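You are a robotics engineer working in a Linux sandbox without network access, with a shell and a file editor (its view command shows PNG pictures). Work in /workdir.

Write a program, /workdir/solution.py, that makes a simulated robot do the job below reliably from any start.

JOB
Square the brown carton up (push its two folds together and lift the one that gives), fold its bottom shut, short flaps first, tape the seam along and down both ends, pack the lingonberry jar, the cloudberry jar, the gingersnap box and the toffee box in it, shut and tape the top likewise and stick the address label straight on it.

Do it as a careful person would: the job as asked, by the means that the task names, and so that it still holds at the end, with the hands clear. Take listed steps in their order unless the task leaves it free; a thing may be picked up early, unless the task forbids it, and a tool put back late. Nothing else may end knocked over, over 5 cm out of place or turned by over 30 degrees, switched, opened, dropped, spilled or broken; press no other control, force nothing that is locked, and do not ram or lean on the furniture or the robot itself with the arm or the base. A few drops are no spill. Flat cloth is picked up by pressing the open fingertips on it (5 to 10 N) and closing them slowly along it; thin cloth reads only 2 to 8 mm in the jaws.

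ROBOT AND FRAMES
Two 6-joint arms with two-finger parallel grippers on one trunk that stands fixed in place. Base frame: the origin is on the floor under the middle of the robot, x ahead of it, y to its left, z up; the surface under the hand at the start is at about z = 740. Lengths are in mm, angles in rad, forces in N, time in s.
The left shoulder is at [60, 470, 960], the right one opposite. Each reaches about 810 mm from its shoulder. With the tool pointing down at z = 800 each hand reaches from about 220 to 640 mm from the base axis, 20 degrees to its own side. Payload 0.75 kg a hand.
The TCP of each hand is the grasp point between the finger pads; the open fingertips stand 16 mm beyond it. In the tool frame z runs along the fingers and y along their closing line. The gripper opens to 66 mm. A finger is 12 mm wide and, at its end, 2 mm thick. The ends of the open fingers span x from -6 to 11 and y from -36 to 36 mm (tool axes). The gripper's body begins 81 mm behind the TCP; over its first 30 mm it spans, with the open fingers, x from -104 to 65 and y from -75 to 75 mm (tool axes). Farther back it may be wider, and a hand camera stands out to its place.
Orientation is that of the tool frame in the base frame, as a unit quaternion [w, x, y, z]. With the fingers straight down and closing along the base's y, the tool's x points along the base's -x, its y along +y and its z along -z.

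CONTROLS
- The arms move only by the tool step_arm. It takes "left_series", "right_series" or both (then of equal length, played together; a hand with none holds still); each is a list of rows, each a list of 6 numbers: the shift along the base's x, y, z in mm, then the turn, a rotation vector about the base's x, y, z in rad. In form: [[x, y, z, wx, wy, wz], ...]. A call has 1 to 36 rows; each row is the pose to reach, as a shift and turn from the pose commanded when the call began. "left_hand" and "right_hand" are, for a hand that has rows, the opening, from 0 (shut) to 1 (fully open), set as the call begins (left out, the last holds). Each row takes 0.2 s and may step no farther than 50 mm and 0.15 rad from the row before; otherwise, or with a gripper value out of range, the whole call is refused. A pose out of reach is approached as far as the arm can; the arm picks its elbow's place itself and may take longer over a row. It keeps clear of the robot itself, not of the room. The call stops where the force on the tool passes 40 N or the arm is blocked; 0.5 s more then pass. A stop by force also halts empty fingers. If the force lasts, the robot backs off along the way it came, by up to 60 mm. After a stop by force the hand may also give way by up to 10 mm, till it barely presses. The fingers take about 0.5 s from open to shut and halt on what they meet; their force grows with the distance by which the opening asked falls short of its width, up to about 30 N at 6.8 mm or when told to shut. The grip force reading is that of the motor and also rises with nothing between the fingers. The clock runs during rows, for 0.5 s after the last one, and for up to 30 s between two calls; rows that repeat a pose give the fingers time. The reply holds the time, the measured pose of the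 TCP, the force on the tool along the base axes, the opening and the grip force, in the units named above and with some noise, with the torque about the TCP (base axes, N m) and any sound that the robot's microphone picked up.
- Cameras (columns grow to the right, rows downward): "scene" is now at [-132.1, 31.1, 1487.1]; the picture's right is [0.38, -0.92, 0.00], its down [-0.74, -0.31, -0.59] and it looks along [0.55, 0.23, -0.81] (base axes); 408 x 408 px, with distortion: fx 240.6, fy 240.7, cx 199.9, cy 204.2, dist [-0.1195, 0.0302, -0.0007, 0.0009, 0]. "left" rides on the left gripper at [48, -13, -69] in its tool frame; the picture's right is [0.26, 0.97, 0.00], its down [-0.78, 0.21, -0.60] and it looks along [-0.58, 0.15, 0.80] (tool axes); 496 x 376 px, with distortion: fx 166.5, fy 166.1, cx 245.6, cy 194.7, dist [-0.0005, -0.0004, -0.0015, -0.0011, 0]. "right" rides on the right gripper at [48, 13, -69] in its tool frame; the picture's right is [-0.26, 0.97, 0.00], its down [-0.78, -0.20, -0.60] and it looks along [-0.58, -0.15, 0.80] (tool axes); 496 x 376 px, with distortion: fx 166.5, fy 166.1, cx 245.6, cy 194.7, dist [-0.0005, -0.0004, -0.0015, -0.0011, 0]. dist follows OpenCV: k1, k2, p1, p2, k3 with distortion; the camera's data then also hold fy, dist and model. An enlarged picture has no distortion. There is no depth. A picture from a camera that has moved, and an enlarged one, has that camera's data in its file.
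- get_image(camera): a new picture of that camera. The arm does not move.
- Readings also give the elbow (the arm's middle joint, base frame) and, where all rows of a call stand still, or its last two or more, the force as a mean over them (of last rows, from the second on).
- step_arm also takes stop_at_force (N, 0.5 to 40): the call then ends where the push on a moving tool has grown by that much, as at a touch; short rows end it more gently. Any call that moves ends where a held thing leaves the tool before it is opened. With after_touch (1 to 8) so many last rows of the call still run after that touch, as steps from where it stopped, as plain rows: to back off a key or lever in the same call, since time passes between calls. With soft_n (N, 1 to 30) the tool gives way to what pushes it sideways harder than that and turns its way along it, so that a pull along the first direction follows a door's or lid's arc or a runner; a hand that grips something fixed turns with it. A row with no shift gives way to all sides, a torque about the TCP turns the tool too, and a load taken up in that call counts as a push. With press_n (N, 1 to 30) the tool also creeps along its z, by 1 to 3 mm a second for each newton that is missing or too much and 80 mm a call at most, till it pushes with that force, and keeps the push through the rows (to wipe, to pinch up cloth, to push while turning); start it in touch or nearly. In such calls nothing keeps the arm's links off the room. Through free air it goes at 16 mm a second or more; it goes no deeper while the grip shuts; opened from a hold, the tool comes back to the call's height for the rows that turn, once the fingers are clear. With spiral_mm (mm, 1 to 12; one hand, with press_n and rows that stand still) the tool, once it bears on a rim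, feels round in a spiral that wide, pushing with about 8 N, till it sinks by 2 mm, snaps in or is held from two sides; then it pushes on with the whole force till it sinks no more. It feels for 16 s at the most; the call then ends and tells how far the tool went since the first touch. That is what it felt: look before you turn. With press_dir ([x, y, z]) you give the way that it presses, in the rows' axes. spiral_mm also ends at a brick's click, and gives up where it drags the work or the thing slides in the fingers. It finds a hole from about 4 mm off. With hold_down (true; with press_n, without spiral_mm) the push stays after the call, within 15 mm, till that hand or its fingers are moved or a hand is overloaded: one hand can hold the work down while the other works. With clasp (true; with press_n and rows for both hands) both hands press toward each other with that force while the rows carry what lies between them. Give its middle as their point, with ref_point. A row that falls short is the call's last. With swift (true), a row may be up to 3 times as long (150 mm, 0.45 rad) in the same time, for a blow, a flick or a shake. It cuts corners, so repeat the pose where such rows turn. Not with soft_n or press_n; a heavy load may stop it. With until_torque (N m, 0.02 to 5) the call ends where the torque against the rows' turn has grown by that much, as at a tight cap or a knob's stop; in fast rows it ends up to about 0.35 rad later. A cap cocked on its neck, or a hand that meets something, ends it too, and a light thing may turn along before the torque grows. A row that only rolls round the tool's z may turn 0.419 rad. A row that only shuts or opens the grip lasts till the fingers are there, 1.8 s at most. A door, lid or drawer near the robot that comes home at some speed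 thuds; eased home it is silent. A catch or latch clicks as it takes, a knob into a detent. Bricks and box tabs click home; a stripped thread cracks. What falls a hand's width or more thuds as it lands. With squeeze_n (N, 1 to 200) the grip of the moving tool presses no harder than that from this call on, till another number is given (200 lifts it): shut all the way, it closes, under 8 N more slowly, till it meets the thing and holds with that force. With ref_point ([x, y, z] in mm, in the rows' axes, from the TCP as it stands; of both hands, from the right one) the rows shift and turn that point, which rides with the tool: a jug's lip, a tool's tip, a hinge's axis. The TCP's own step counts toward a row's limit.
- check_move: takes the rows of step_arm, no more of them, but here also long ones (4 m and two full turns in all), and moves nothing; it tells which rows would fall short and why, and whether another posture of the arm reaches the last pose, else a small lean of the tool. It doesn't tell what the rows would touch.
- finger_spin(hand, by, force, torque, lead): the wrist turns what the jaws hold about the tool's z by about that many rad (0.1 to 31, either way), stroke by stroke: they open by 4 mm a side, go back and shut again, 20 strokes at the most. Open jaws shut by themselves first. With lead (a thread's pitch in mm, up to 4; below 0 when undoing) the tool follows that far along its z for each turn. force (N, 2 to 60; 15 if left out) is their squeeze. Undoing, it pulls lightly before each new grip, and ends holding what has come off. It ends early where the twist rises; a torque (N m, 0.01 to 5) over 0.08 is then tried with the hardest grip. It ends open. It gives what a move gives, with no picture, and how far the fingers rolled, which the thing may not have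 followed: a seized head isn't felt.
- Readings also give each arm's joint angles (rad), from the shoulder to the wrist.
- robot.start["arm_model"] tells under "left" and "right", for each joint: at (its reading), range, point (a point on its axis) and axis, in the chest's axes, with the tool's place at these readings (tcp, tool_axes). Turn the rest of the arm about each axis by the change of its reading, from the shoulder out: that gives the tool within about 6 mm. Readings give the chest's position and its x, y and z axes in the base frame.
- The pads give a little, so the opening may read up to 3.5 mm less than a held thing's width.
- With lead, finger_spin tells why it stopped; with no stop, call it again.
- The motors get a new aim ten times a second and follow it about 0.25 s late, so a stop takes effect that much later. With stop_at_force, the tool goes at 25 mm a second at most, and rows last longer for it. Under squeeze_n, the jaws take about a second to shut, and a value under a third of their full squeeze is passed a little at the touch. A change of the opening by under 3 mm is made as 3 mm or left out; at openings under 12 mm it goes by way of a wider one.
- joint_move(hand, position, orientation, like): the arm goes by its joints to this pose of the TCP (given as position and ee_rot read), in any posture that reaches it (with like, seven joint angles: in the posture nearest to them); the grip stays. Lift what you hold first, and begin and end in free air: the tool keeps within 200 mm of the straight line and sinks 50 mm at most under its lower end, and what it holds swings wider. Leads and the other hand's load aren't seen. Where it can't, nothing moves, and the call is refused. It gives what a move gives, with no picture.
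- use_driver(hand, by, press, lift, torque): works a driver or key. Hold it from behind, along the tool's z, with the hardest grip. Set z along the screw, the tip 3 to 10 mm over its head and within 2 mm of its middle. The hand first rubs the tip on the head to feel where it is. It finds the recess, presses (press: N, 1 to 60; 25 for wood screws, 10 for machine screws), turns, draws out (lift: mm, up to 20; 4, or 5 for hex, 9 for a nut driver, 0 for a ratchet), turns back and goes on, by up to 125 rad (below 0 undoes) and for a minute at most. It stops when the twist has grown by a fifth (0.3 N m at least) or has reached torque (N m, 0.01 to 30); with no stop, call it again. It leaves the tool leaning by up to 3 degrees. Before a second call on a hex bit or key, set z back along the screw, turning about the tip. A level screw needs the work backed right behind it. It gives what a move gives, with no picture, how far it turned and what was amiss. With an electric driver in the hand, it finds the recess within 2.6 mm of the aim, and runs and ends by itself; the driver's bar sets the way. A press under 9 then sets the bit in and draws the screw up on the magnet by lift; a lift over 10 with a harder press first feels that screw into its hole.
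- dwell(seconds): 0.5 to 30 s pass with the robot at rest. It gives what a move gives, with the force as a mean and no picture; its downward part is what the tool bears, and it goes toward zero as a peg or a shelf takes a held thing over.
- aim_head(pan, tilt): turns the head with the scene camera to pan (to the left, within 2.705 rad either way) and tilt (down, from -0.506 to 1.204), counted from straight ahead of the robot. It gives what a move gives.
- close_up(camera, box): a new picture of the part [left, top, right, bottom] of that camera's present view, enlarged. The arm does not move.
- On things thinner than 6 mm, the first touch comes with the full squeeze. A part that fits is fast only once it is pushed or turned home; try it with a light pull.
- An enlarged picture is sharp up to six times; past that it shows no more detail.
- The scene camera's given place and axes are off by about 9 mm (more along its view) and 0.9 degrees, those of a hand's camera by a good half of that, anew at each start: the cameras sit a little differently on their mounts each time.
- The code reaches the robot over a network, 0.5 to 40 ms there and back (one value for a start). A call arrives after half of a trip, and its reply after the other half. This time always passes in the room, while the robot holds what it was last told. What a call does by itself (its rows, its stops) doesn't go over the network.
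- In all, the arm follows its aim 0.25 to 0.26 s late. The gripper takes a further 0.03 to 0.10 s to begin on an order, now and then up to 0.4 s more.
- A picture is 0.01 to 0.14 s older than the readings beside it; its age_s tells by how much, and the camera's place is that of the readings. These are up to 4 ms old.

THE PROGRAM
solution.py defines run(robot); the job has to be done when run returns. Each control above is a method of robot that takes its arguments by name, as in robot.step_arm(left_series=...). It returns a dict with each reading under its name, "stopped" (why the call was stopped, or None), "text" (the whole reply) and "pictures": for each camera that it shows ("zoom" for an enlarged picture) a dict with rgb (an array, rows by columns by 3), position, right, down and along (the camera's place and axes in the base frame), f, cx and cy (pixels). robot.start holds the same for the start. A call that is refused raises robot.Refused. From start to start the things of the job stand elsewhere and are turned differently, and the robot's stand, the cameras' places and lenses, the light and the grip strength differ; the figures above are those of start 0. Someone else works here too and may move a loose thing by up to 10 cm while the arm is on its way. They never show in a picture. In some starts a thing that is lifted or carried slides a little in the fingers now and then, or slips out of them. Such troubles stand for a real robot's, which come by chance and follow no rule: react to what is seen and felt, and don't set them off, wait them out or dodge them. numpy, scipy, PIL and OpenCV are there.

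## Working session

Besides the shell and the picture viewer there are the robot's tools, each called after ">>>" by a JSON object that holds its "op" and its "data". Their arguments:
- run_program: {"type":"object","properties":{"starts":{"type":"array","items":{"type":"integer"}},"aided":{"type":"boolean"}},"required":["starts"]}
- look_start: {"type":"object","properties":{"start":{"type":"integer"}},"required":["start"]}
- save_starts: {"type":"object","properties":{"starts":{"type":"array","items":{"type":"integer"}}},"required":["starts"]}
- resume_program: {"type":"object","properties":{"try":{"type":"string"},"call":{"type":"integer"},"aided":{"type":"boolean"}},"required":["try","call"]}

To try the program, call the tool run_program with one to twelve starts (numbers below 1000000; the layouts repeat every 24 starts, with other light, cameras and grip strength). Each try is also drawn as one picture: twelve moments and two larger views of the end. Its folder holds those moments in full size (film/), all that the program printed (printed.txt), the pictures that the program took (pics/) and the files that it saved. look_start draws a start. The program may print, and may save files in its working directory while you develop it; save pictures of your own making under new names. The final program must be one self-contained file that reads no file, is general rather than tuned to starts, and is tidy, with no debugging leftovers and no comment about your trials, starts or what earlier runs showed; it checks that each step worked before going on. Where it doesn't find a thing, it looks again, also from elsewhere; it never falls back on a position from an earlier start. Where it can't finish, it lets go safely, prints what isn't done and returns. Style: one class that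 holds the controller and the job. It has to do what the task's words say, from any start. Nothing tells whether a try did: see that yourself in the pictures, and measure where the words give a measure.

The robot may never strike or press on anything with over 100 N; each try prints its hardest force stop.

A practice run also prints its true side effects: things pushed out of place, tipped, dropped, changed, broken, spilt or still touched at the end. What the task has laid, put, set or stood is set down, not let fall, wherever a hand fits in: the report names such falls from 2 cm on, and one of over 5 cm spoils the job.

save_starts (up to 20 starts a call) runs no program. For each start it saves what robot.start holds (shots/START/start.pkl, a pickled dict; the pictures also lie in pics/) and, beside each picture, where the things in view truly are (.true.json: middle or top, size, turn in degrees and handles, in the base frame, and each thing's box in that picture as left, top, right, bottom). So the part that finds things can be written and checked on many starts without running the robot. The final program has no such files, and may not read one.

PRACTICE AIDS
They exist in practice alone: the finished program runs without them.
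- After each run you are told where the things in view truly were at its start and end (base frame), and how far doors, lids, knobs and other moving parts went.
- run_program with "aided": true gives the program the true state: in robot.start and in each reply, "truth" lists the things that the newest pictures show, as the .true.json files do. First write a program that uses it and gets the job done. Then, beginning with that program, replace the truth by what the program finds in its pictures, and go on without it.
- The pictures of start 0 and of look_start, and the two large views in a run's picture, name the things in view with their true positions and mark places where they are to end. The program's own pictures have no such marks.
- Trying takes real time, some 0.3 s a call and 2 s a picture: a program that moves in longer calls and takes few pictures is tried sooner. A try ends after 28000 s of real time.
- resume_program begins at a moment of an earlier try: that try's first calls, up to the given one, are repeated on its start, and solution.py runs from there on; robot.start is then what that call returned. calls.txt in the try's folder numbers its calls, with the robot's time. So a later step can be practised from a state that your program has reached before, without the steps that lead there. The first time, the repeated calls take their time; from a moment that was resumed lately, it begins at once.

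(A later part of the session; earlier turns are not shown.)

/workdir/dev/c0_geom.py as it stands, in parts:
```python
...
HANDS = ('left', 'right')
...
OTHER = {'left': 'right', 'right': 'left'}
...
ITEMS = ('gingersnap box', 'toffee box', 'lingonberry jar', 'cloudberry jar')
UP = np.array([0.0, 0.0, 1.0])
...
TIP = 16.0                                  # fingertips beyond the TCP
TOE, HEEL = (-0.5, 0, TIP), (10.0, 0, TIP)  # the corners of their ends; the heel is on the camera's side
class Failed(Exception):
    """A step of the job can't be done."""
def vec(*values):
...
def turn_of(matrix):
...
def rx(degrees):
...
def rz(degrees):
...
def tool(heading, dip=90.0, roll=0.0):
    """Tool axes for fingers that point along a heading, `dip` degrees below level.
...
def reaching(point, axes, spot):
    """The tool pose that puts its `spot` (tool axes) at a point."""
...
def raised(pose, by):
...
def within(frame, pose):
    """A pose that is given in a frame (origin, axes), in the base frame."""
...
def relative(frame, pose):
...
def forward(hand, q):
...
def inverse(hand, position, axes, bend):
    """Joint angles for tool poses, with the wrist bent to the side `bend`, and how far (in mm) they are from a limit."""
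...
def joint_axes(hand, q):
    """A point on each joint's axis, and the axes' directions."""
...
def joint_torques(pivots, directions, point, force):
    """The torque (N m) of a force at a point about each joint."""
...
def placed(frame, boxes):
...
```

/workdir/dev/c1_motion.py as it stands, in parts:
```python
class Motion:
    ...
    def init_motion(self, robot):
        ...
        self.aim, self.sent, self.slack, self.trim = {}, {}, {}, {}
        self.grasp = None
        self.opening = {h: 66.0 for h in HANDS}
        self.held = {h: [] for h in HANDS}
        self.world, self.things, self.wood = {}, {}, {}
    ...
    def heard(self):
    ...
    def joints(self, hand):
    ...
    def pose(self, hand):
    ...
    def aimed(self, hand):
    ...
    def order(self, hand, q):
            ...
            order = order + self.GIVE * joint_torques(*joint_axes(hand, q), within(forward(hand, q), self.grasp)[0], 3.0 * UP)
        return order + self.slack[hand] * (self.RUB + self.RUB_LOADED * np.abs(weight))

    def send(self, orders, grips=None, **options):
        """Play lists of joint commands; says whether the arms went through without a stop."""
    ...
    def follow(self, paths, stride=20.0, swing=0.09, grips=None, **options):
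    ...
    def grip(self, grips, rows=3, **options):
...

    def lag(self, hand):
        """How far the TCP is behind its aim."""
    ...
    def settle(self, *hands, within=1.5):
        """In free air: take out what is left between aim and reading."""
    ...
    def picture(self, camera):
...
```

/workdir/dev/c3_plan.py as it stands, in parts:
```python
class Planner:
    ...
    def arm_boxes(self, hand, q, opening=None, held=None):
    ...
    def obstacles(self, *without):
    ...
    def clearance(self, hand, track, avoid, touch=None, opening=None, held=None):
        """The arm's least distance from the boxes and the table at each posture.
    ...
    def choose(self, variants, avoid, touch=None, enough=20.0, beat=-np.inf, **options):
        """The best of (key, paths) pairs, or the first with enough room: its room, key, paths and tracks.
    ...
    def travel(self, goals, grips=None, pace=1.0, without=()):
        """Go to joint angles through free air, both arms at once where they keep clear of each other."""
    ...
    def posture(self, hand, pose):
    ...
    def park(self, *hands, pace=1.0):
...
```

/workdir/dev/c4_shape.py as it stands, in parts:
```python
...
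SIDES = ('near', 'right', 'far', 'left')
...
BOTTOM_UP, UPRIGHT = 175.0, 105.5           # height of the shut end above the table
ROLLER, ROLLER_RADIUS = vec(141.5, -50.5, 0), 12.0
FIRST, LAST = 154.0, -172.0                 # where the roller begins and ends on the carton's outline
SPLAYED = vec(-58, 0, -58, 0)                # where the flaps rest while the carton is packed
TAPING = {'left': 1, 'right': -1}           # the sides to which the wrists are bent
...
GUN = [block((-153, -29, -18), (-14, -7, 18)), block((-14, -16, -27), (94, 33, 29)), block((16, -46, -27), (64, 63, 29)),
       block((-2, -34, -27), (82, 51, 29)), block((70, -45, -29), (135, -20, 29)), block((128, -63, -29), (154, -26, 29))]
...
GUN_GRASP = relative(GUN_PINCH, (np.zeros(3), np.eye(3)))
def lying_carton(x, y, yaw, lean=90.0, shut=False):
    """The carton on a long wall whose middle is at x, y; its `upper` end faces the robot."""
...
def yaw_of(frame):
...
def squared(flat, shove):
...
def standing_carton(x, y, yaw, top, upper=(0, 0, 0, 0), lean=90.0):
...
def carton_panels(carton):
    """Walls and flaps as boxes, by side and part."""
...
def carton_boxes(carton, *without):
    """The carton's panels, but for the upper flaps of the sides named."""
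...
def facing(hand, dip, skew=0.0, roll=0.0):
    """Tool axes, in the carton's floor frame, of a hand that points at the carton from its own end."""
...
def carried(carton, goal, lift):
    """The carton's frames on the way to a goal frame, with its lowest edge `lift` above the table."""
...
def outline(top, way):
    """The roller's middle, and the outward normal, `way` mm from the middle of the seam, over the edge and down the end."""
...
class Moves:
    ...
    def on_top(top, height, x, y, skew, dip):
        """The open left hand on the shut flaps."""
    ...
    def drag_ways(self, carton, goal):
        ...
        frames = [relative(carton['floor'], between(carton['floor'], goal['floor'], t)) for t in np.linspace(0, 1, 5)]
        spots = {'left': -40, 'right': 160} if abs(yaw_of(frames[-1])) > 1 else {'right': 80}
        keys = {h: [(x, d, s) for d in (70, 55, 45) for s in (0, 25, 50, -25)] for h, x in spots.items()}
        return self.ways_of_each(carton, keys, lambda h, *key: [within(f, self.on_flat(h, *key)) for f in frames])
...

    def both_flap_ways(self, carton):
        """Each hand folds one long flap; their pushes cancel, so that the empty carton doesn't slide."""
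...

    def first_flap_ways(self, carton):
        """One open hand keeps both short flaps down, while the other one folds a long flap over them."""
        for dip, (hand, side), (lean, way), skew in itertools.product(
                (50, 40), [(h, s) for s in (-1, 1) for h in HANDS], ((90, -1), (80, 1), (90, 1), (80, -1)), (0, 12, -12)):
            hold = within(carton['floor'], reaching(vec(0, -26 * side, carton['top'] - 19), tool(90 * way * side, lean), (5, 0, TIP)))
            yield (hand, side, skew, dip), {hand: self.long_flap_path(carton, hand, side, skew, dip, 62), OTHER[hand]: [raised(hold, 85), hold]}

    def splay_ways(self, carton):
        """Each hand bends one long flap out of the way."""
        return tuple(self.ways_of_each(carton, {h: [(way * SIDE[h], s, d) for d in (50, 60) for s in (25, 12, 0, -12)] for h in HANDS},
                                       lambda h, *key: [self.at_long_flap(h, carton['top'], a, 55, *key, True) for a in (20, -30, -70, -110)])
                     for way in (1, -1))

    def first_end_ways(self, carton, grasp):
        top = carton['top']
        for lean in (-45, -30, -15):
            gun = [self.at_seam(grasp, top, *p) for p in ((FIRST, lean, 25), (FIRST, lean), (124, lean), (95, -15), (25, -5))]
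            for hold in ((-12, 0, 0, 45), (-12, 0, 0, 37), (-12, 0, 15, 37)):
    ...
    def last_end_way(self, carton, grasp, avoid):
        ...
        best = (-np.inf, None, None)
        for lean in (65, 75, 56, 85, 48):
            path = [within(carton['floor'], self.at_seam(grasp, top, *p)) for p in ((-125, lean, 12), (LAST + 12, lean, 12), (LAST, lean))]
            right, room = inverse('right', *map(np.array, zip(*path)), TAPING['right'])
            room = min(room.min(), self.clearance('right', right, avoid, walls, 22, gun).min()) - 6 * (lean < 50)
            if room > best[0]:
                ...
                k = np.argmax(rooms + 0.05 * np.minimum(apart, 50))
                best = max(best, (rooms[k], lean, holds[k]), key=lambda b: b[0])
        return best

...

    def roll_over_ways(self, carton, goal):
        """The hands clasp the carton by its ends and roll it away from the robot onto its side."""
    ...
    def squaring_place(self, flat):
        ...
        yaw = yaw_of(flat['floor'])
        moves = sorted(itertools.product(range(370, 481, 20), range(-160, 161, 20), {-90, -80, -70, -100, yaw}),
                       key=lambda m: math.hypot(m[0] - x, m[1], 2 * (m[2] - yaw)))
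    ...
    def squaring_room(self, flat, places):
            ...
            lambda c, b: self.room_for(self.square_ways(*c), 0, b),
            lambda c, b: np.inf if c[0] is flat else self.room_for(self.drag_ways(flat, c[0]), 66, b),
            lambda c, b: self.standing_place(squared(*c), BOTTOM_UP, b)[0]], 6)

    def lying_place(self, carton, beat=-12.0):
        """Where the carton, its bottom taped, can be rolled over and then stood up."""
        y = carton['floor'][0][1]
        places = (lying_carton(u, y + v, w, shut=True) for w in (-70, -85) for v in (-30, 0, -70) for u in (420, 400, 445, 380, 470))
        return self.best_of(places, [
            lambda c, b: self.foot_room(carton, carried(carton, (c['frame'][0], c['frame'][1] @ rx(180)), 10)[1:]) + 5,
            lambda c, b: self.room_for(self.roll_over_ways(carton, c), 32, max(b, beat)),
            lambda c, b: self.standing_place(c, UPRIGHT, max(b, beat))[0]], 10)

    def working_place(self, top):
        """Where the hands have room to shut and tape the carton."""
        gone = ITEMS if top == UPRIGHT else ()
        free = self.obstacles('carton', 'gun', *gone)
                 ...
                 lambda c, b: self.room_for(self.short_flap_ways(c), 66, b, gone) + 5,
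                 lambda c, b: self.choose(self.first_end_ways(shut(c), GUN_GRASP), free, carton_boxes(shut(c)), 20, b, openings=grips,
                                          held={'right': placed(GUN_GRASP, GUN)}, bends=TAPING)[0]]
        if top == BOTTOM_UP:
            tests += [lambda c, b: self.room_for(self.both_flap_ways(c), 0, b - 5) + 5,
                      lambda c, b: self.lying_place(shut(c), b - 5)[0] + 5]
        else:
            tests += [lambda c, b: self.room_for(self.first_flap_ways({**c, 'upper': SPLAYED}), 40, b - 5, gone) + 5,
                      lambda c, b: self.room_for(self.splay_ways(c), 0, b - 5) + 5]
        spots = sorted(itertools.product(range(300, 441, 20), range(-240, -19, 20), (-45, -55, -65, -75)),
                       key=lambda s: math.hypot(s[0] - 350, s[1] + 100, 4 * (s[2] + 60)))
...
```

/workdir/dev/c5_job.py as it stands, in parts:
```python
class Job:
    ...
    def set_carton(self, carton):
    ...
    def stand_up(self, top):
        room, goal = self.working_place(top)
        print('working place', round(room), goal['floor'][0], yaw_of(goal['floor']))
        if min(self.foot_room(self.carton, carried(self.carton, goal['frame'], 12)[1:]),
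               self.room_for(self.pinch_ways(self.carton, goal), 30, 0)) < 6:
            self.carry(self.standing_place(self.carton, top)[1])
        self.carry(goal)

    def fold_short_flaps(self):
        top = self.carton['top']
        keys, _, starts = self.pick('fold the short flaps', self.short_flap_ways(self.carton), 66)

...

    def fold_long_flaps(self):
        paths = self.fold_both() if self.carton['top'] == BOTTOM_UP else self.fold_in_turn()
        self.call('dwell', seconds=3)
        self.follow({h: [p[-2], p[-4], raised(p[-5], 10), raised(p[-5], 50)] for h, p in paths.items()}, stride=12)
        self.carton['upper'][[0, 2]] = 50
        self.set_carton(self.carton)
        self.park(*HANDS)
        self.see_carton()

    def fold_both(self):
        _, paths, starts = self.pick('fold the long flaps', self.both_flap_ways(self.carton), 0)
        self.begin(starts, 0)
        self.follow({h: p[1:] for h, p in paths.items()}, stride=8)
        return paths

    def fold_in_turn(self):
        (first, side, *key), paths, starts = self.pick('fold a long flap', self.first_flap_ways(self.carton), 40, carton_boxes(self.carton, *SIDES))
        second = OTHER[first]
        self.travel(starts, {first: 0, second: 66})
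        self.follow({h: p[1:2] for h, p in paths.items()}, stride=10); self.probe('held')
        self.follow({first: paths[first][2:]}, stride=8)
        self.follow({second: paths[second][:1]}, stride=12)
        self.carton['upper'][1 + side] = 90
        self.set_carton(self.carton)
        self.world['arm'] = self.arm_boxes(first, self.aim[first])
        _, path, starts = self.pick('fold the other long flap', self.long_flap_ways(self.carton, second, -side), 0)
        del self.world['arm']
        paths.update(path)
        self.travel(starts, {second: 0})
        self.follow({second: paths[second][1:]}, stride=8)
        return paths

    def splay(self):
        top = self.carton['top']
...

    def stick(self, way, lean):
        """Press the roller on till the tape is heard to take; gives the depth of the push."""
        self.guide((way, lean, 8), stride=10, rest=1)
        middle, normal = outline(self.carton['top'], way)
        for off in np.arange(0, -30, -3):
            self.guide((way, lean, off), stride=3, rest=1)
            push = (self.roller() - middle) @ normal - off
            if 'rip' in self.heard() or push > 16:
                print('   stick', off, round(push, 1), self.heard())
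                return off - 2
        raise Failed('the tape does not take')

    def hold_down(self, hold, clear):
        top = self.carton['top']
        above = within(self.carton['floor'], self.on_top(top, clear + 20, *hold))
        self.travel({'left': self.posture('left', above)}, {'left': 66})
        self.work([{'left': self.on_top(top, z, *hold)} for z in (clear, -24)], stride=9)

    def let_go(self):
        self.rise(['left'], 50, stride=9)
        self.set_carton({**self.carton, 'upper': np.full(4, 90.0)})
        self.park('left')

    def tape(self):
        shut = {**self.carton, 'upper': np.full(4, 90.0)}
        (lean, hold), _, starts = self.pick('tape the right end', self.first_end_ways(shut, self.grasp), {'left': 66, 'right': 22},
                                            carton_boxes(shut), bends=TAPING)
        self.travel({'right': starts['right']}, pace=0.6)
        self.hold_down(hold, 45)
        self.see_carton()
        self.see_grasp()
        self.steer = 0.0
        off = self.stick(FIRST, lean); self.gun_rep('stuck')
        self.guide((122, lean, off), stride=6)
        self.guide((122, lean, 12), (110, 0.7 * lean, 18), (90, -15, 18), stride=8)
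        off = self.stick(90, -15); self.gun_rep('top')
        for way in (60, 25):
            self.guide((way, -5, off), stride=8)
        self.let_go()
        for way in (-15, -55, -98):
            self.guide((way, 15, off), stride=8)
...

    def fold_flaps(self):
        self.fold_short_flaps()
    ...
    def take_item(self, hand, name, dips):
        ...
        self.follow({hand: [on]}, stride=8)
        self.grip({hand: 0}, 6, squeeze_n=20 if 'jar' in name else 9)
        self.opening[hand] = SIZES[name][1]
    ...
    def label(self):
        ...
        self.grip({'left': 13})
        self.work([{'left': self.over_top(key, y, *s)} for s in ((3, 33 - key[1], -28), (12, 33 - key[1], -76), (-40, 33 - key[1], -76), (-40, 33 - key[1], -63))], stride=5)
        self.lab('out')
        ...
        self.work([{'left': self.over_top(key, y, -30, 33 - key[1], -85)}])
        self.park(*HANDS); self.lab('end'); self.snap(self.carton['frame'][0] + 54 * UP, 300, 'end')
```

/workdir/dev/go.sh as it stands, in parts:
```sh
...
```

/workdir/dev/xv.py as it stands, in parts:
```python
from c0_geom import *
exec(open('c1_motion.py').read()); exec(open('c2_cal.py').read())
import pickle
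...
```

```bash
cd /workdir/dev; W=420 ./lg.sh 133 | tail -22; python3 mont.py L 3 400 's*_[abc].png'
```

```text
147 328s carton [ 335.2 -176.1] -48 tilt 90 lean 87.2 [84.7 91.6 86.3 90. ]
151  grasp: roller [185.4  35.6  -2.6] turn [-0.  -1.2  0.6] q [ -9.  18. 126. -57. -69.  74.] w 21.7
saved x at call 152
   stick -12 10.0 heard: rip
  >> 169 heard: snap
a (70, 0, np.int64(-19)):rip (50, 0, np.int64(-19)):rip (50, -5, np.int64(-19)):rip (50, -10, np.int64(-19)) (50, -15, np.int64(-19)) (50, -20, np.int64(-19)) (50, -25, np.int64(-19)) (50, -30, np.int64(-19)) (50, -35, np.int64(-19)) (50, -40, np.int64(-19)) (50, -45, np.int64(-19)):snap
170 a aim [ 50.   -5.1 168. ] read [ 47.7  -0.8 181.5] true [ 45.9  -8.5 185.2] phi -48 side -0 | cart [0. 0.] -48 90 [90.3 90.4]
   stick -12 8.2 heard: rip
  >> 188 heard: snap
b (30, 10, np.int64(-19)):rip (30, 10, 5) (30, 10, 15) (30, 10, 25) (30, 10, 35) (30, 10, 45) (30, 10, 55) (30, 10, 65) (30, 10, 75) (30, 10, 85):snap
189 b aim [ 30.   -4.2 272. ] read [ 29.6   0.2 272.4] true [ 28.8  -6.4 275.1] phi 10 side 2 | cart [0.7 0.7] -48 90 [90.3 90.4]
   stick -12 8.0 heard: rip
c (20, 10, np.int64(-19)) (20, 10, 10) (35, 10, 10) (50, 10, 10) (65, 10, 10) (80, 10, 10) (95, 10, 10)
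205 c aim [ 95.   -3.6 197. ] read [ 94.3   1.2 199.2] true [ 93.6  -4.4 201.9] phi 10 side 1 | cart [0.7 0.7] -48 90 [90.3 90.4]
  >> 206 heard: snap
   stick -12 7.6 heard: rip
d (0, 10, np.int64(-19)) (0, 10, 10) (-30, 10, 10) (-60, 10, 10) (-90, 10, 10)
222 d aim [-90.   -3.1 197. ] read [-90.1   0.3 199.5] true [-88.6  -7.5 202.8] phi 10 side 2 | cart [0.7 0.7] -48 90 [90.3 90.3]
  >> 228 heard: snap, rip
   stick -12 8.0 heard: snap, rip
  >> 230 heard: snap
EXC Failed('the right hand cannot reach [ 399. -241. 1256.]') [('run', 2184), ('guide', 1577), ('work', 1331), ('follow', 413), ('trace', 408)]
(1200, 400) 3
```

View /workdir/pics/m.png

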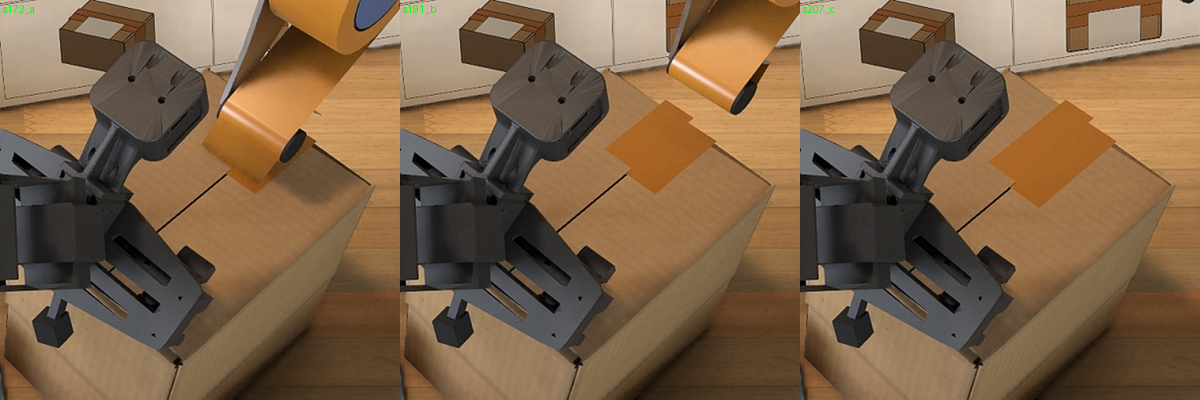

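```bash
cd /workdir/dev; cat q1.py; cat > q3.py <<'EOF'
from wt import *
W=pickle.load(open('wp.pkl','rb')); print(type(W), list(W.items())[:1] if isinstance(W,dict) else W[:1])
EOF
python3 q3.py | cut -c1-300
cat > q3.py <<'EOF'
from wt import *
for i,spots in ((12,((340,-100,-65),(340,-100,-50),(380,-100,-50))),(13,((340,-180,-45),(380,-160,-45))),(16,((340,-180,-45),))):
  for s in spots:
   for top in (BOTTOM_UP,UPRIGHT):
    b=world(i); c=standing_carton(*s,top,(90,)*4); free=b.obstacles('gun',*(ITEMS if top==UPRIGHT else ())); walls=carton_boxes(c); gun=placed(GUN_GRASP,GUN)
    def room(ways,lean):
        path=[within(c['floor'],b.at_seam(GUN_GRASP,top,w,lean,o)) for w,o in ways]
        q,r=inverse('right',*map(np.array,zip(*path)),-1)
        return '%d:%.0f/%.0f'%(lean,r.min(),b.clearance('right',q,free,walls,22,gun).min())
    print(i,s,top,'first',*[room(((154,20),(154,-10),(120,-10)),l) for l in(-45,-55,-65,-75)],'| last',*[room(((-120,12),(-120,-10),(-165,-10),(-165,12)),l) for l in(60,70,80,90)])
EOF
python3 q3.py
```

```text
from wt import *
from multiprocessing import Pool
def f(i):
    b=world(i); r,c=b.working_place(BOTTOM_UP); r2,c2=b.working_place(UPRIGHT)
    return i,r,c,r2,c2
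if __name__=='__main__':
    with Pool(2) as p: R=p.map(f,range(24))
    pickle.dump(R,open('wp.pkl','wb'))
    print(' | '.join('%d: %.0f %s %.0f; %.0f %s %.0f'%(i,r,c['floor'][0][:2].astype(int),yaw_of(c['floor']),r2,c2['floor'][0][:2].astype(int),yaw_of(c2['floor'])) for i,r,c,r2,c2 in R))
<class 'list'> [(0, np.float64(15.999999999999886), {'floor': (array([ 340., -100.,  740.]), array([[ 0.6,  0.8,  0. ],
       [-0.8,  0.6,  0. ],
       [ 0. ,  0. ,  1. ]])), 'frame': (array([ 340., -100.,  861.]), array([[ 0.6,  0.8,  0. ],
       [-0.8,  0.6,  0. ],
       [ 0. ,  0. ,  1. ]])), 'lean': 90.0, 'upper': array([0., 0., 0., 0.]), 'lower': array([0., 0., 0., 0.]), 'top': 175.0}, np.float64(16.255281993507133), {'floor': (array([ 320., -100.,  740.]), array([[ 0.6,  0.8,  0. ],
       [-0.8,  0.6,  0. ],
       [ 0. ,  0. ,  1. ]])), 'frame': (array([ 320., -100.,  794.]), array([[ 0.6,  0.8,  0. ],
       [-0.8,  0.6,  0. ],
       [ 0. ,  0. ,  1. ]])), 'lean': 90.0, 'upper': array([0., 0., 0., 0.]), 'lower': array([90., 90., 90., 90.]), 'top': 108.0})]
12 (340, -100, -65) 175.0 first -45:67/60 -55:68/60 -65:60/60 -75:43/60 | last 60:52/60 70:36/45 80:20/16 90:5/-12
12 (340, -100, -65) 105.5 first -45:52/60 -55:38/60 -65:25/40 -75:14/7 | last 60:31/4 70:14/-24 80:-3/-50 90:-21/-71
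12 (340, -100, -50) 175.0 first -45:103/42 -55:92/39 -65:82/35 -75:72/32 | last 60:86/54 70:72/45 80:58/16 90:45/-12
12 (340, -100, -50) 105.5 first -45:75/30 -55:67/27 -65:60/26 -75:49/7 | last 60:62/4 70:48/-24 80:33/-53 90:19/-82
12 (380, -100, -50) 175.0 first -45:110/14 -55:101/11 -65:89/5 -75:75/5 | last 60:87/60 70:73/45 80:59/16 90:46/-12
12 (380, -100, -50) 105.5 first -45:87/2 -55:73/-1 -65:58/-1 -75:43/-1 | last 60:63/4 70:49/-24 80:34/-53 90:20/-82
13 (340, -180, -45) 175.0 first -45:87/60 -55:80/60 -65:74/60 -75:67/54 | last 60:88/48 70:82/45 80:75/16 90:70/-12
13 (340, -180, -45) 105.5 first -45:69/60 -55:64/60 -65:59/40 -75:43/7 | last 60:70/4 70:66/-24 80:61/-53 90:46/-82
13 (380, -160, -45) 175.0 first -45:98/60 -55:92/54 -65:80/32 -75:66/13 | last 60:100/47 70:93/45 80:86/16 90:74/-12
13 (380, -160, -45) 105.5 first -45:81/50 -55:66/36 -65:51/14 -75:36/-5 | last 60:81/4 70:73/-24 80:58/-53 90:43/-82
16 (340, -180, -45) 175.0 first -45:87/60 -55:80/44 -65:74/18 -75:67/-3 | last 60:88/48 70:82/45 80:75/16 90:70/-12
16 (340, -180, -45) 105.5 first -45:69/57 -55:64/26 -65:59/-0 -75:43/-8 | last 60:70/4 70:66/-24 80:61/-53 90:46/-82
```

```bash
cd /workdir/dev; cp ../runs/078_start133/tape.pkl t133.pkl; cat > g4.py <<'EOF'
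def run(robot):
    b=B(robot); self=b
    room, goal = self.lying_place(self.carton); print(room,goal['floor'][0],yaw_of(goal['floor']))
    keys, paths, starts = self.pick('turn the carton over', self.roll_over_ways(self.carton, goal), 32)
    frames = carried(self.carton, (goal['frame'][0], goal['frame'][1] @ rx(180)), 10)
    def rep(k):
        b.picture('scene'); T=b.truth; f=frames[max(0,k-2)]
        tips=[relative(f,within(b.pose(h),(vec(*TOE),np.eye(3))))[0] for h in HANDS]
        print(k,'tips',*tips,'carton',relative(f,(vec(*T['carton']['centre']),np.eye(3)))[0],T['carton']['tilt'],T['carton']['yaw'],'F',*[np.round(b.reading[h+'_ft_force']) for h in HANDS],'q5',*[round(math.degrees(b.joints(h)[4])) for h in HANDS],'tw',*[np.degrees(turn_of(b.aimed(h)[1]@b.pose(h)[1].T)).round() for h in HANDS]); b.snap(f[0],420,'k%d'%k)
    self.begin(starts, 32)
    self.follow({h: p[1:2] for h, p in paths.items()})
    self.settle(*HANDS)
    self.follow({h: p[2:3] for h, p in paths.items()}, stride=4); rep(1)
    self.follow({h: p[2:3] for h, p in paths.items()}, rest=4, clasp=True, press_n=8); rep(2)
    for k in range(3, 9):
        went = self.follow({h: p[k:k + 1] for h, p in paths.items()}, stride=8, swing=0.06, clasp=True, press_n=8); rep(k)
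EOF
./go.sh g4.py 13 x x t133.pkl; sed -n 212,215p ../runs/078_start133/calls.txt
```

```text
212 436.2 s close_up
213 436.2 s get_image
214 436.2 s close_up
215 444.0 s step_arm
```

>>> {"op": "resume_program", "data": {"try": "078_start133", "call": 213, "aided": true}}

```text
start 133: the program ran to its end; ended at 469 s after 31 calls; force stops 0; side effects: none; picture: runs/080_start133/film.png
truly, at the start (base frame, mm): brown carton middle [348.0, -205.0, 742.0], turned -83.0 degrees; lingonberry jar middle [304.0, -1.0, 781.0], turned 94.0 degrees; brown carton inside top [303.0, -210.0, 813.0], turned -83.0 degrees; cloudberry jar middle [296.0, 109.0, 781.0], turned 94.0 degrees; gingersnap box middle [391.0, 5.0, 768.0], turned 94.0 degrees; toffee box middle [383.0, 115.0, 765.0], turned 94.0 degrees; address label middle [504.0, 106.0, 815.0], turned -87.0 degrees; preserve board middle [342.0, 57.0, 744.0], turned 94.0 degrees; brown carton left wall middle [344.0, -175.0, 748.0], turned to 2.0 degrees (shut 90.0, open 0.0); brown carton back wall middle [365.0, -344.0, 751.0], turned to 178.0 degrees (shut 90.0, open 0.0); brown carton left bottom flap middle [262.0, -185.0, 748.0], turned to 0.0 degrees (shut 90.0, open 0.0); brown carton front bottom flap middle [262.0, -216.0, 742.0], turned to 0.0 degrees (shut 90.0, open 0.0); brown carton back bottom flap middle [279.0, -354.0, 751.0], turned to 0.0 degrees (shut 90.0, open 0.0); brown carton left top flap middle [426.0, -165.0, 748.0], turned to 0.0 degrees (shut 90.0, open 0.0); brown carton front top flap middle [433.0, -194.0, 742.0], turned to 0.0 degrees (shut 90.0, open 0.0); brown carton back top flap middle [451.0, -333.0, 751.0], turned to 0.0 degrees (shut 90.0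, open 0.0)
truly, at the end (base frame, mm): brown carton middle [541.0, -112.0, 888.0], turned -80.0 degrees; lingonberry jar middle [304.0, -1.0, 781.0], turned 94.0 degrees; cloudberry jar middle [296.0, 109.0, 781.0], turned 94.0 degrees; gingersnap box middle [391.0, 6.0, 768.0], turned 94.0 degrees; toffee box middle [383.0, 115.0, 765.0], turned 94.0 degrees; address label middle [504.0, 106.0, 815.0], turned -87.0 degrees; brown carton front top flap middle [456.0, -128.0, 892.0], turned to 1.3 degrees (shut 90.0, open 0.0); brown carton right top flap middle [474.0, -231.0, 821.0], turned to -0.0 degrees (shut 90.0, open 0.0); brown carton left top flap middle [439.0, -31.0, 820.0], turned to 0.6 degrees (shut 90.0, open 0.0); brown carton right wall middle [555.0, -217.0, 816.0], turned to 87.2 degrees (shut 90.0, open 0.0); brown carton back top flap middle [449.0, -135.0, 750.0], turned to 1.1 degrees (shut 90.0, open 0.0); brown carton left wall middle [520.0, -16.0, 816.0], turned to 87.2 degrees (shut 90.0, open 0.0); brown carton front bottom flap middle [589.0, -104.0, 849.0], turned to 90.3 degrees (shut 90.0, open 0.0); brown carton back wall middle [534.0, -120.0, 744.0], turned to 92.8 degrees (shut 90.0, open 0.0); preserve board middle [342.0, 57.0, 744.0], turned 94.0 degrees; parcel leaflet middle [719.0, -249.0, 873.0], turned -78.0 degrees
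truly, parts that move: brown carton left wall turns from 90 (shut) to 0 (open) degrees: 2 at the start, 2 to 87.3 on the way, 87.2 at the end; brown carton back wall turns from 90 (shut) to 0 (open) degrees: 178 at the start, 92.8 to 178 on the way, 92.8 at the end; brown carton left bottom flap turns from 90 (shut) to 0 (open) degrees: 0 at the start, 0 to 90.3 on the way, 90.3 at the end; brown carton front bottom flap turns from 90 (shut) to 0 (open) degrees: 0 at the start, 0 to 90.4 on the way, 90.3 at the end; brown carton back bottom flap turns from 90 (shut) to 0 (open) degrees: 0 at the start, 0 to 90.4 on the way, 90.3 at the end; brown carton left top flap turns from 90 (shut) to 0 (open) degrees: 0 at the start, 0 to 0.6 on the way, 0.6 at the end; brown carton front top flap turns from 90 (shut) to 0 (open) degrees: 0 at the start, 0 to 2 on the way, 1.3 at the end; brown carton back top flap turns from 90 (shut) to 0 (open) degrees: 0 at the start, -0.6 to 1.1 on the way, 1.1 at the end
END
```

```bash
cd /workdir/dev; W=260 ./lg.sh 133 | tail -14; python3 mont.py L 4 300 's*_k*.png'
```

```text
/workdir/runs/080_start133
-0.8365535076295441 [ 470.  -207.1  740. ] -70.0
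turn the carton over {'left': (30, 33), 'right': (90, 33)} -1
1 tips [-103.7  -25.1   16.7] [104.5 -24.3  16.8] carton [ -3.4 -71.8   0. ] 90 -48.1 F [-2. 14.  2.] [ 10.  -2. -10.] q5 49 -94 tw [-0.  0. -0.] [ 0.  0. -0.]
2 tips [-101.2  -28.6   12. ] [106.  -21.9  18.5] carton [  0.2 -72.3   1. ] 90 -46.1 F [-8. 21.  3.] [17. -8. -9.] q5 49 -94 tw [-0. -1. -0.] [0. 1. 2.]
3 tips [-100.4  -29.4   10.9] [105.9 -21.9  18.1] carton [  0.2 -72.3   1.5] 89 -46.1 F [-7.  8. -6.] [ 17.  -8. -11.] q5 49 -94 tw [-0. -1. -0.] [0. 0. 2.]
4 tips [-98.9 -31.9   6.7] [107.9 -22.5  19.5] carton [  2.2 -73.3   1.2] 100 -48.1 F [-9. -6. -4.] [  7. -10.  -8.] q5 37 -90 tw [-0. -1.  0.] [-0.  1.  3.]
5 tips [-97.4 -28.9   5. ] [109.5 -23.6  19.4] carton [  3.5 -73.7   0.2] 111 -51.1 F [-8. -2. -4.] [  9. -12.  -9.] q5 26 -86 tw [-1. -0.  0.] [0. 2. 3.]
6 tips [-96.  -24.5   7.4] [111.3 -24.8  17.5] carton [  5.6 -75.2  -0.3] 122 -54.1 F [-9. 13. -3.] [ 10. -14.  -9.] q5 16 -84 tw [-1. -0.  0.] [0. 2. 3.]
  >> 240 heard: thud
7 tips [-94.  -23.   17.5] [ 95.6 -24.2  15.5] carton [  5.7 120.2 112.8] 175 -78.1 F [-8. 11.  2.] [-9.  1.  2.] q5 14 -82 tw [-0.  0. -0.] [0. 0. 1.]
8 tips [-85.4 -23.5  18.5] [ 85.8 -27.1  14.3] carton [-20.8  79.  121.2] 177 -80.1 F [-8.  9.  3.] [-12.  -1.   2.] q5 22 -81 tw [-0.  0. -0.] [0. 0. 0.]
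END
(1200, 600) 8
```

View /workdir/pics/m.png

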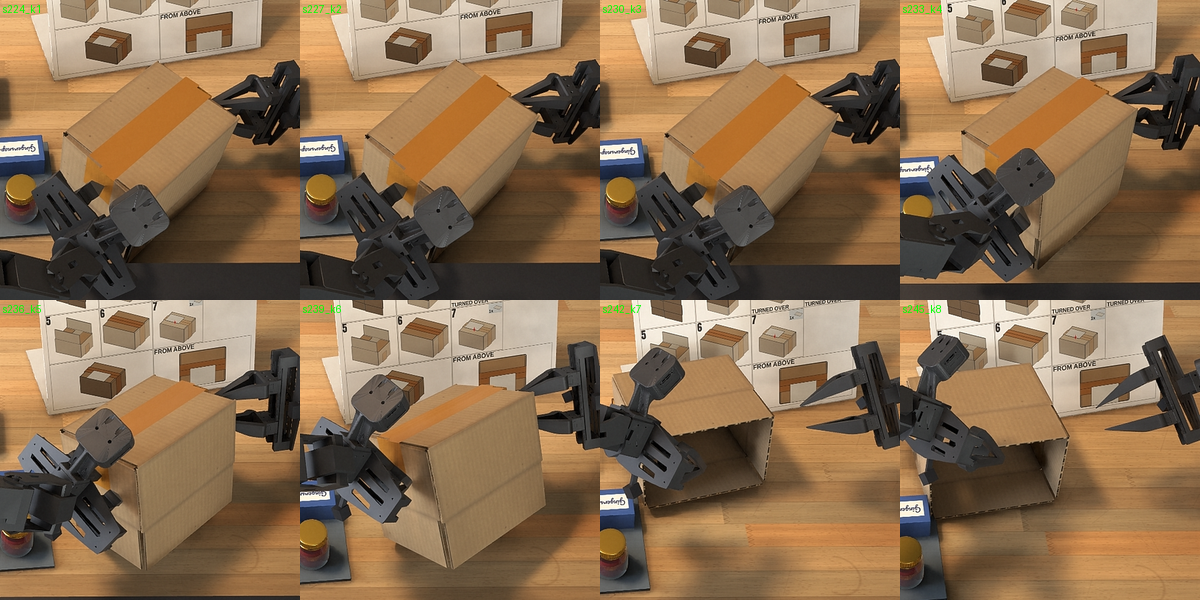

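```bash
cd /workdir/dev; W=200 ./lg.sh 136 | tail -22
```

```text
saved cal at call 46
saved cal at call 46
== cal done, cpu 0
squaring place -7 [ 422.2 -194.4  740. ] -100.0 45
  here -12 None
drag the carton {'left': (-40, 45, 50), 'right': (160, 55, 50)} -6
   level 2.1 -2.9
  >> 59 left hand out of reach, approached as far as the arm can: row 10 (row 10: joint 2 at its end (1 is at the shoulder); short by 1.0 mm and 0.0 rad)
66 138s carton [ 347.2 -205.1] -98 tilt 0 lean 2.0 [0. 0. 0. 0.]
  here -12 None
square the carton up {'left': (0, 66, 0), 'right': (0, 55, 0)} -5
   level -3.2 -0.6
   dwell [-118.1    2. ] [218.5  20.5] 337.4 F -20 30 8.0 fold z 29
   up [-104.6    2.3] [209.9  81.8] 324.5 F 10 4 35.3 fold z 116
105 over 194s ([339.2, -280.1, 762.0], np.float64(-101.0), 12) baBF=0 baTF=0 baW=45 leBF=0 leTF=0 leW=135 riBF=0 riTF=0 riW=135
    lag [-20.8 -19.1  30.1] [-4.9  6.2 -5.1]
   over 146 [-8. 32. -1.] [-11. -20.  22.]
113 211s carton [ 331.2 -292.1] -98 tilt 0 lean 86.4 [0. 0. 0. 0.]
saved sq at call 113
== sq done, cpu 95
working place 4 [ 340. -160.  740.] -75.0
EXC TypeError("'NoneType' object is not subscriptable") [('stand_up', 1468), ('carry', 1449), ('pick', 1318), ('choose', 708), ('pinch_ways', 1107)]
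```

```bash
cd /workdir/dev; ./e.sh <<'EOF'
# force feed-forward
sub('c1_motion.py','''        self.grasp = None
        self.opening''','''        self.grasp = None
        self.push = dict.fromkeys(HANDS, 0.0)
        self.opening''')
sub('c1_motion.py','''        return order + self.slack[hand] *''','''        if self.push[hand]:
            torques = joint_torques(*joint_axes(hand, q), within(forward(hand, q), (TIP * UP, np.eye(3)))[0], -self.push[hand] * UP)
            order = order + self.GIVE * torques
        return order + self.slack[hand] *''')
sub('c1_motion.py','''    def lag(self, hand):''','''    def bear(self, hand, force):
        """Let the fingertips press down with about this force from now on."""
        self.push[hand] = force
        self.send({hand: list(np.linspace(self.sent[hand], self.order(hand, self.aim[hand]), 6)[1:])})

    def lag(self, hand):''')
# long flaps
between('c4_shape.py','''    def both_flap_ways(self, carton):''','''    def splay_ways(''','''    def first_flap_ways(self, carton):
        """One hand folds a long flap. Meanwhile the other one holds the empty carton by the opposite flap,
        or keeps both short flaps of the packed one down."""
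        top, panels = carton['top'], carton_panels(carton)
        for dip, (hand, side), (lean, way), skew in itertools.product(
                (50, 40), [(h, s) for s in (-1, 1) for h in HANDS], ((90, -1), (80, 1), (90, 1), (80, -1)), (0, 12, -12)):
            other, k = OTHER[hand], 1 - side
            if top == UPRIGHT:
                hold = within(carton['floor'], reaching(vec(0, -26 * side, top - 19), tool(90 * way * side, lean), (5, 0, TIP)))
            else:
                hold = within(panels[SIDES[k], 'upper'], (vec(0, 0, 18), rz(-90 * k) @ facing(other, lean - 22 + 10 * way)))
            path = self.long_flap_path(carton, hand, side, skew, dip, 62 if top == UPRIGHT else 10)
            yield (hand, side, skew, dip), {hand: path, other: [raised(hold, 85), hold]}

''')
between('c4_shape.py','''        if top == BOTTOM_UP:
            tests +=''','''        spots = sorted(''','''        if top == BOTTOM_UP:
            tests.append(lambda c, b: self.lying_place(shut(c), b - 5)[0] + 5)
        else:
            tests.append(lambda c, b: self.room_for(self.splay_ways(c), 0, b - 5) + 5)
''')
sub('c4_shape.py','''                 lambda c, b: self.choose(self.first_end_ways''','''                 lambda c, b: self.room_for(self.first_flap_ways({**c, 'upper': SPLAYED * (top == UPRIGHT)}), 40, b - 5, gone) + 5,
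                 lambda c, b: self.choose(self.first_end_ways''')
between('c5_job.py','''    def fold_long_flaps(self):''','''    def splay(self):''','''    def fold_long_flaps(self):
        empty = self.carton['top'] == BOTTOM_UP
        (first, side, *key), paths, starts = self.pick('fold a long flap', self.first_flap_ways(self.carton), 40, carton_boxes(self.carton, *SIDES))
        second = OTHER[first]
        self.travel(starts, {first: 0, second: 30 if empty else 66})
        self.follow({h: p[1:2] for h, p in paths.items()}, stride=10)
        if empty:
            self.grip({second: 0})
        self.probe('held')
        self.follow({first: paths[first][2:]}, stride=8)
        self.bear(first, 6)
        if empty:
            self.grip({second: 30})
        self.follow({second: paths[second][:1]}, stride=12)
        self.carton['upper'][1 + side] = 90
        self.set_carton(self.carton)
        self.world['arm'] = self.arm_boxes(first, self.aim[first])
        _, path, starts = self.pick('fold the other long flap', self.long_flap_ways(self.carton, second, -side), 0)
        del self.world['arm']
        paths.update(path)
        self.travel(starts, {second: 0})
        self.follow({second: paths[second][1:]}, stride=8)
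        self.push[first] = 0.0
        self.follow({h: [p[-1], p[-2], p[-4], raised(p[-5], 10), raised(p[-5], 50)] for h, p in paths.items()}, stride=12)
        self.carton['upper'][[0, 2]] = 50
        self.set_carton(self.carton)
        self.park(*HANDS)
        self.see_carton()

''')
# tape
sub('c4_shape.py','FIRST, LAST = 154.0, -172.0 ','FIRST, LAST = 158.0, -168.0 ')
sub('c4_shape.py','''        for lean in (-45, -30, -15):
            gun = [self.at_seam(grasp, top, *p) for p in ((FIRST, lean, 25), (FIRST, lean), (124, lean), (95, -15), (25, -5))]''','''        for lean in (-55, -45, -35):
            gun = [self.at_seam(grasp, top, *p) for p in ((FIRST, lean, 25), (FIRST, lean), (124, lean), (95, -10), (25, -5))]''')
sub('c4_shape.py','''        for lean in (65, 75, 56, 85, 48):
            path = [within(carton['floor'], self.at_seam(grasp, top, *p)) for p in ((-125, lean, 12), (LAST + 12, lean, 12), (LAST, lean))]''','''        for lean in (74, 66, 58):
            path = [within(carton['floor'], self.at_seam(grasp, top, *p)) for p in ((-125, lean, 12), (-134, lean, -5), (LAST, lean))]''')
sub('c4_shape.py','''self.clearance('right', right, avoid, walls, 22, gun).min()) - 6 * (lean < 50)''','''self.clearance('right', right, avoid, walls, 22, gun).min() + 6)''')
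sub('c4_shape.py','''                best = max(best, (rooms[k], lean, holds[k]), key=lambda b: b[0])
''','''                best = max(best, (rooms[k], lean, holds[k]), key=lambda b: min(b[0], 16))
''')
between('c5_job.py','''    def stick(self, way, lean):''','''    def fold_flaps(self):''','''    def stick(self, way, lean):
        """Press the roller on till the tape is heard to take; gives the depth of the push."""
        self.guide((way, lean, 8), stride=10, rest=1)
        middle, normal = outline(self.carton['top'], way)
        for off in np.arange(-3, -46, -3):
            self.guide((way, lean, off), stride=3, rest=1)
            push = (self.roller() - middle) @ normal - off
            if 'rip' in self.heard() or push > 20:
                print('   stick', off, round(push, 1), self.heard())
                return off
        raise Failed('the tape does not take')

    def roll_on(self, off, *stations):
        """Roll the tape on through stations (way, lean), pressing deeper wherever it isn't heard to run."""
        for station in stations:
            self.guide((*station, off), stride=6)
            for _ in range(3):
                if 'rip' in self.heard():
                    break
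                off -= 4; print('   deeper', station, off)
                self.guide((*station, off), stride=3, rest=1)
        return off

    def hold_down(self, hold, clear):
        top = self.carton['top']
        above = within(self.carton['floor'], self.on_top(top, clear + 20, *hold))
        self.travel({'left': self.posture('left', above)}, {'left': 66})
        self.work([{'left': self.on_top(top, z, *hold)} for z in (clear, -5)], stride=9)
        self.bear('left', 13)

    def let_go(self):
        self.bear('left', 0.0)
        self.rise(['left'], 40, stride=9)
        self.set_carton({**self.carton, 'upper': np.full(4, 90.0)})
        self.park('left')

    def tape(self):
        shut = {**self.carton, 'upper': np.full(4, 90.0)}
        (lean, hold), _, starts = self.pick('tape the right end', self.first_end_ways(shut, self.grasp), {'left': 66, 'right': 22},
                                            carton_boxes(shut), bends=TAPING)
        self.travel({'right': starts['right']}, pace=0.6)
        self.hold_down(hold, 45)
        self.see_carton()
        self.see_grasp()
        self.steer = 0.0
        off = self.stick(FIRST, lean) - 5; self.gun_rep('stuck')
        self.roll_on(off, (126, lean)); self.gun_rep('wall')
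        self.guide((124, lean, 12), (110, 0.7 * lean, 16), (92, -10, 16), stride=8)
        off = self.roll_on(self.stick(92, -10) - 9, (68, -5), (44, 0), (20, 0)); self.gun_rep('top')
        self.let_go()
        self.roll_on(off, (-3, 5), (-26, 10), (-49, 10), (-72, 10), (-95, 10)); self.gun_rep('end')
        self.see_carton()
        room, lean, hold = self.last_end_way(self.carton, self.grasp, self.obstacles('carton'))
        print('last end', room, lean, hold)
        self.steer = 0.0
        self.guide((-95, 15, 11), (-111, 35, 12), (-125, lean, 12), (-134, lean, 12), stride=7)
        self.hold_down(hold, 10); self.dump('held%d' % self.carton['top'])
        off = self.stick(-134, lean) - 5; self.gun_rep('stuck')
        self.roll_on(off, (LAST, lean)); self.gun_rep('down')
        self.guide((LAST, lean, 16), stride=5)
        self.let_go()
        self.rise(['right'], 150, stride=10)

''')
# pushing the lying carton away
sub('c4_shape.py','''    def roll_over_ways(''','''    def push_ways(self, carton, by):
        """The open right hand pushes the lying carton away from the robot by the edge of its uppermost flap."""
        for dip, heading in itertools.product((75, 88), (90, -90)):
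            path = [within(carton['floor'], reaching(vec(0, y - 127, 132), tool(heading, dip), (5, 0, TIP))) for y in (-15, by)]
            yield (dip, heading), {'right': [raised(path[0], 50), *path, raised(between(*path, 1 - 12 / by), 50)]}

    def roll_over_ways(''')
between('c4_shape.py','''            lambda c, b: np.inf if c[0] is flat else self.room_for(self.drag_ways''','''    def lying_place(''','''            lambda c, b: np.inf if c[0] is flat else self.room_for(self.drag_ways(flat, c[0]), 66, b),
            lambda c, b: self.pushed_place(squared(*c), BOTTOM_UP, b)[0] + 3], 6)

    def pushed_place(self, lying, top, beat=-12.0):
        """How far the lying carton has to be pushed away from the robot to be stood up."""
        def pushed(by):
            return lying_carton(*within(lying['floor'], (vec(0, by, 0), np.eye(3)))[0][:2], yaw_of(lying['floor']), lying['lean'], top == UPRIGHT)

        ahead = max(0.0, 380 - lying['floor'][0][0])
        return self.best_of([ahead + by for by in (0, 25, 50, 80) if not 0 < ahead + by < 20], [
            lambda by, b: self.foot_room(lying, [pushed(by)['frame']]) + 5 if by else np.inf,
            lambda by, b: self.room_for(self.push_ways(lying, by), 66, max(b, beat)) if by else np.inf,
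            lambda by, b: self.standing_place(pushed(by), top, max(b, beat))[0]], 5)

''')
sub('c4_shape.py','range(370, 481, 20), range(-160, 161, 20)','range(330, 481, 20), range(-160, 161, 20)')
sub('c4_shape.py','''if abs(yaw_of(frames[-1])) > 1 else''','''if abs(yaw_of(frames[-1])) > 5 else''')
sub('c4_shape.py','''        keys = {h: [(x, d, s) for d in (70, 55, 45)''','''        frames = frames if len(spots) == 2 else [(position, np.eye(3)) for position, _ in frames]
        keys = {h: [(x, d, s) for d in (70, 55, 45)''')
sub('c5_job.py','''        room, goal = self.working_place(top)
        print('working place', round(room), goal['floor'][0], yaw_of(goal['floor']))
''','''        room, goal = self.working_place(top)
        print('working place', round(room), goal['floor'][0], yaw_of(goal['floor']))
        by = self.pushed_place(self.carton, top)[1]
        if by:
            _, paths, starts = self.pick('push the carton', self.push_ways(self.carton, by), 66); print('  by', by)
            self.begin(starts, 66)
            self.follow({'right': paths['right'][1:]}, stride=10)
            self.park('right')
            self.see_carton()
''')
# jars
sub('c5_job.py',"squeeze_n=20 if 'jar' in name else 9","squeeze_n=200 if 'jar' in name else 9")
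# label
between('c5_job.py','''        self.work([{'left': self.over_top(key, y, *s)} for s in ((3,''','''        self.park(*HANDS); self.lab('end')''','''        self.work([{'left': self.over_top(key, y, *s)} for s in ((3, 33 - key[1], -28), (12, 33 - key[1], -60), (50, 33 - key[1], -70))], stride=5)
        self.lab('out')
        self.work([on(30, 12)])
        self.park('left')
        for x in range(48, -49, -16):
            self.work([on(x, 10), on(x, -2)], stride=6)
            self.bear('right', 6)
            self.push['right'] = 0.0
            self.work([on(x, 10)], stride=6)
        self.work([on(-48, 22), on(50, 22)], grips={'right': 6})
        self.work([on(50, -4), on(-52, -4), on(-52, 30)], stride=6)
''')
sub('dev.py','''    n=0
''','''    n=0
    push=dict.fromkeys(HANDS,0.0)
''')
EOF
./go.sh f1.py 8 cal label; python3 mock.py 8 | tail -3;  python3 mock.py 16 v | grep -v "^saved\|^[0-9]" | head -30
```

```text
    lag [ 0. -0.  0.] [ 0. -0.  0.]
fold the other long flap (-12, 50) -37

Traceback (most recent call last):
  File "/workdir/solution.py", line 2182, in run
    if type(robot).__name__=='Mock': return f(robot)
                                            ~^^^^^^^
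  File "/workdir/solution.py", line 2211, in run
    t=time.process_time(); f(); b.dump(n); print('== %s done, cpu %.0f'%(n,time.process_time()-t))
                           ~^^
  File "/workdir/solution.py", line 1675, in fold_flaps
    self.fold_long_flaps()
    ~~~~~~~~~~~~~~~~~~~~^^
  File "/workdir/solution.py", line 1538, in fold_long_flaps
    _, path, starts = self.pick('fold the other long flap', self.long_flap_ways(self.carton, second, -side), 0)
                      ~~~~~~~~~^^^^^^^^^^^^^^^^^^^^^^^^^^^^^^^^^^^^^^^^^^^^^^^^^^^^^^^^^^^^^^^^^^^^^^^^^^^^^^^^
  File "/workdir/solution.py", line 1347, in pick
    raise Failed(f'there is no room to {what}')
<run_path>.Failed: there is no room to fold the other long flap
Traceback (most recent call last):
  File "/workdir/dev/mock.py", line 50, in <module>
    with contextlib.redirect_stdout(o): g['run'](m)
                                        ~~~~~~~~^^^
  File "/workdir/solution.py", line 2182, in run
    if type(robot).__name__=='Mock': return f(robot)
                                            ~^^^^^^^
  File "/workdir/solution.py", line 2205, in run
    if b.mock(): b.overview=b.picture('scene'); b.true_world(layout_of(b))
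                                                ~~~~~~~~~~~~^^^^^^^^^^^^^^
  File "/workdir/solution.py", line 2123, in true_world
    s.things['gun']=fr(T['blue tape gun']); s.world['gun']=placed(s.things['gun'],GUN)
                       ~^^^^^^^^^^^^^^^^^
KeyError: 'blue tape gun'
```

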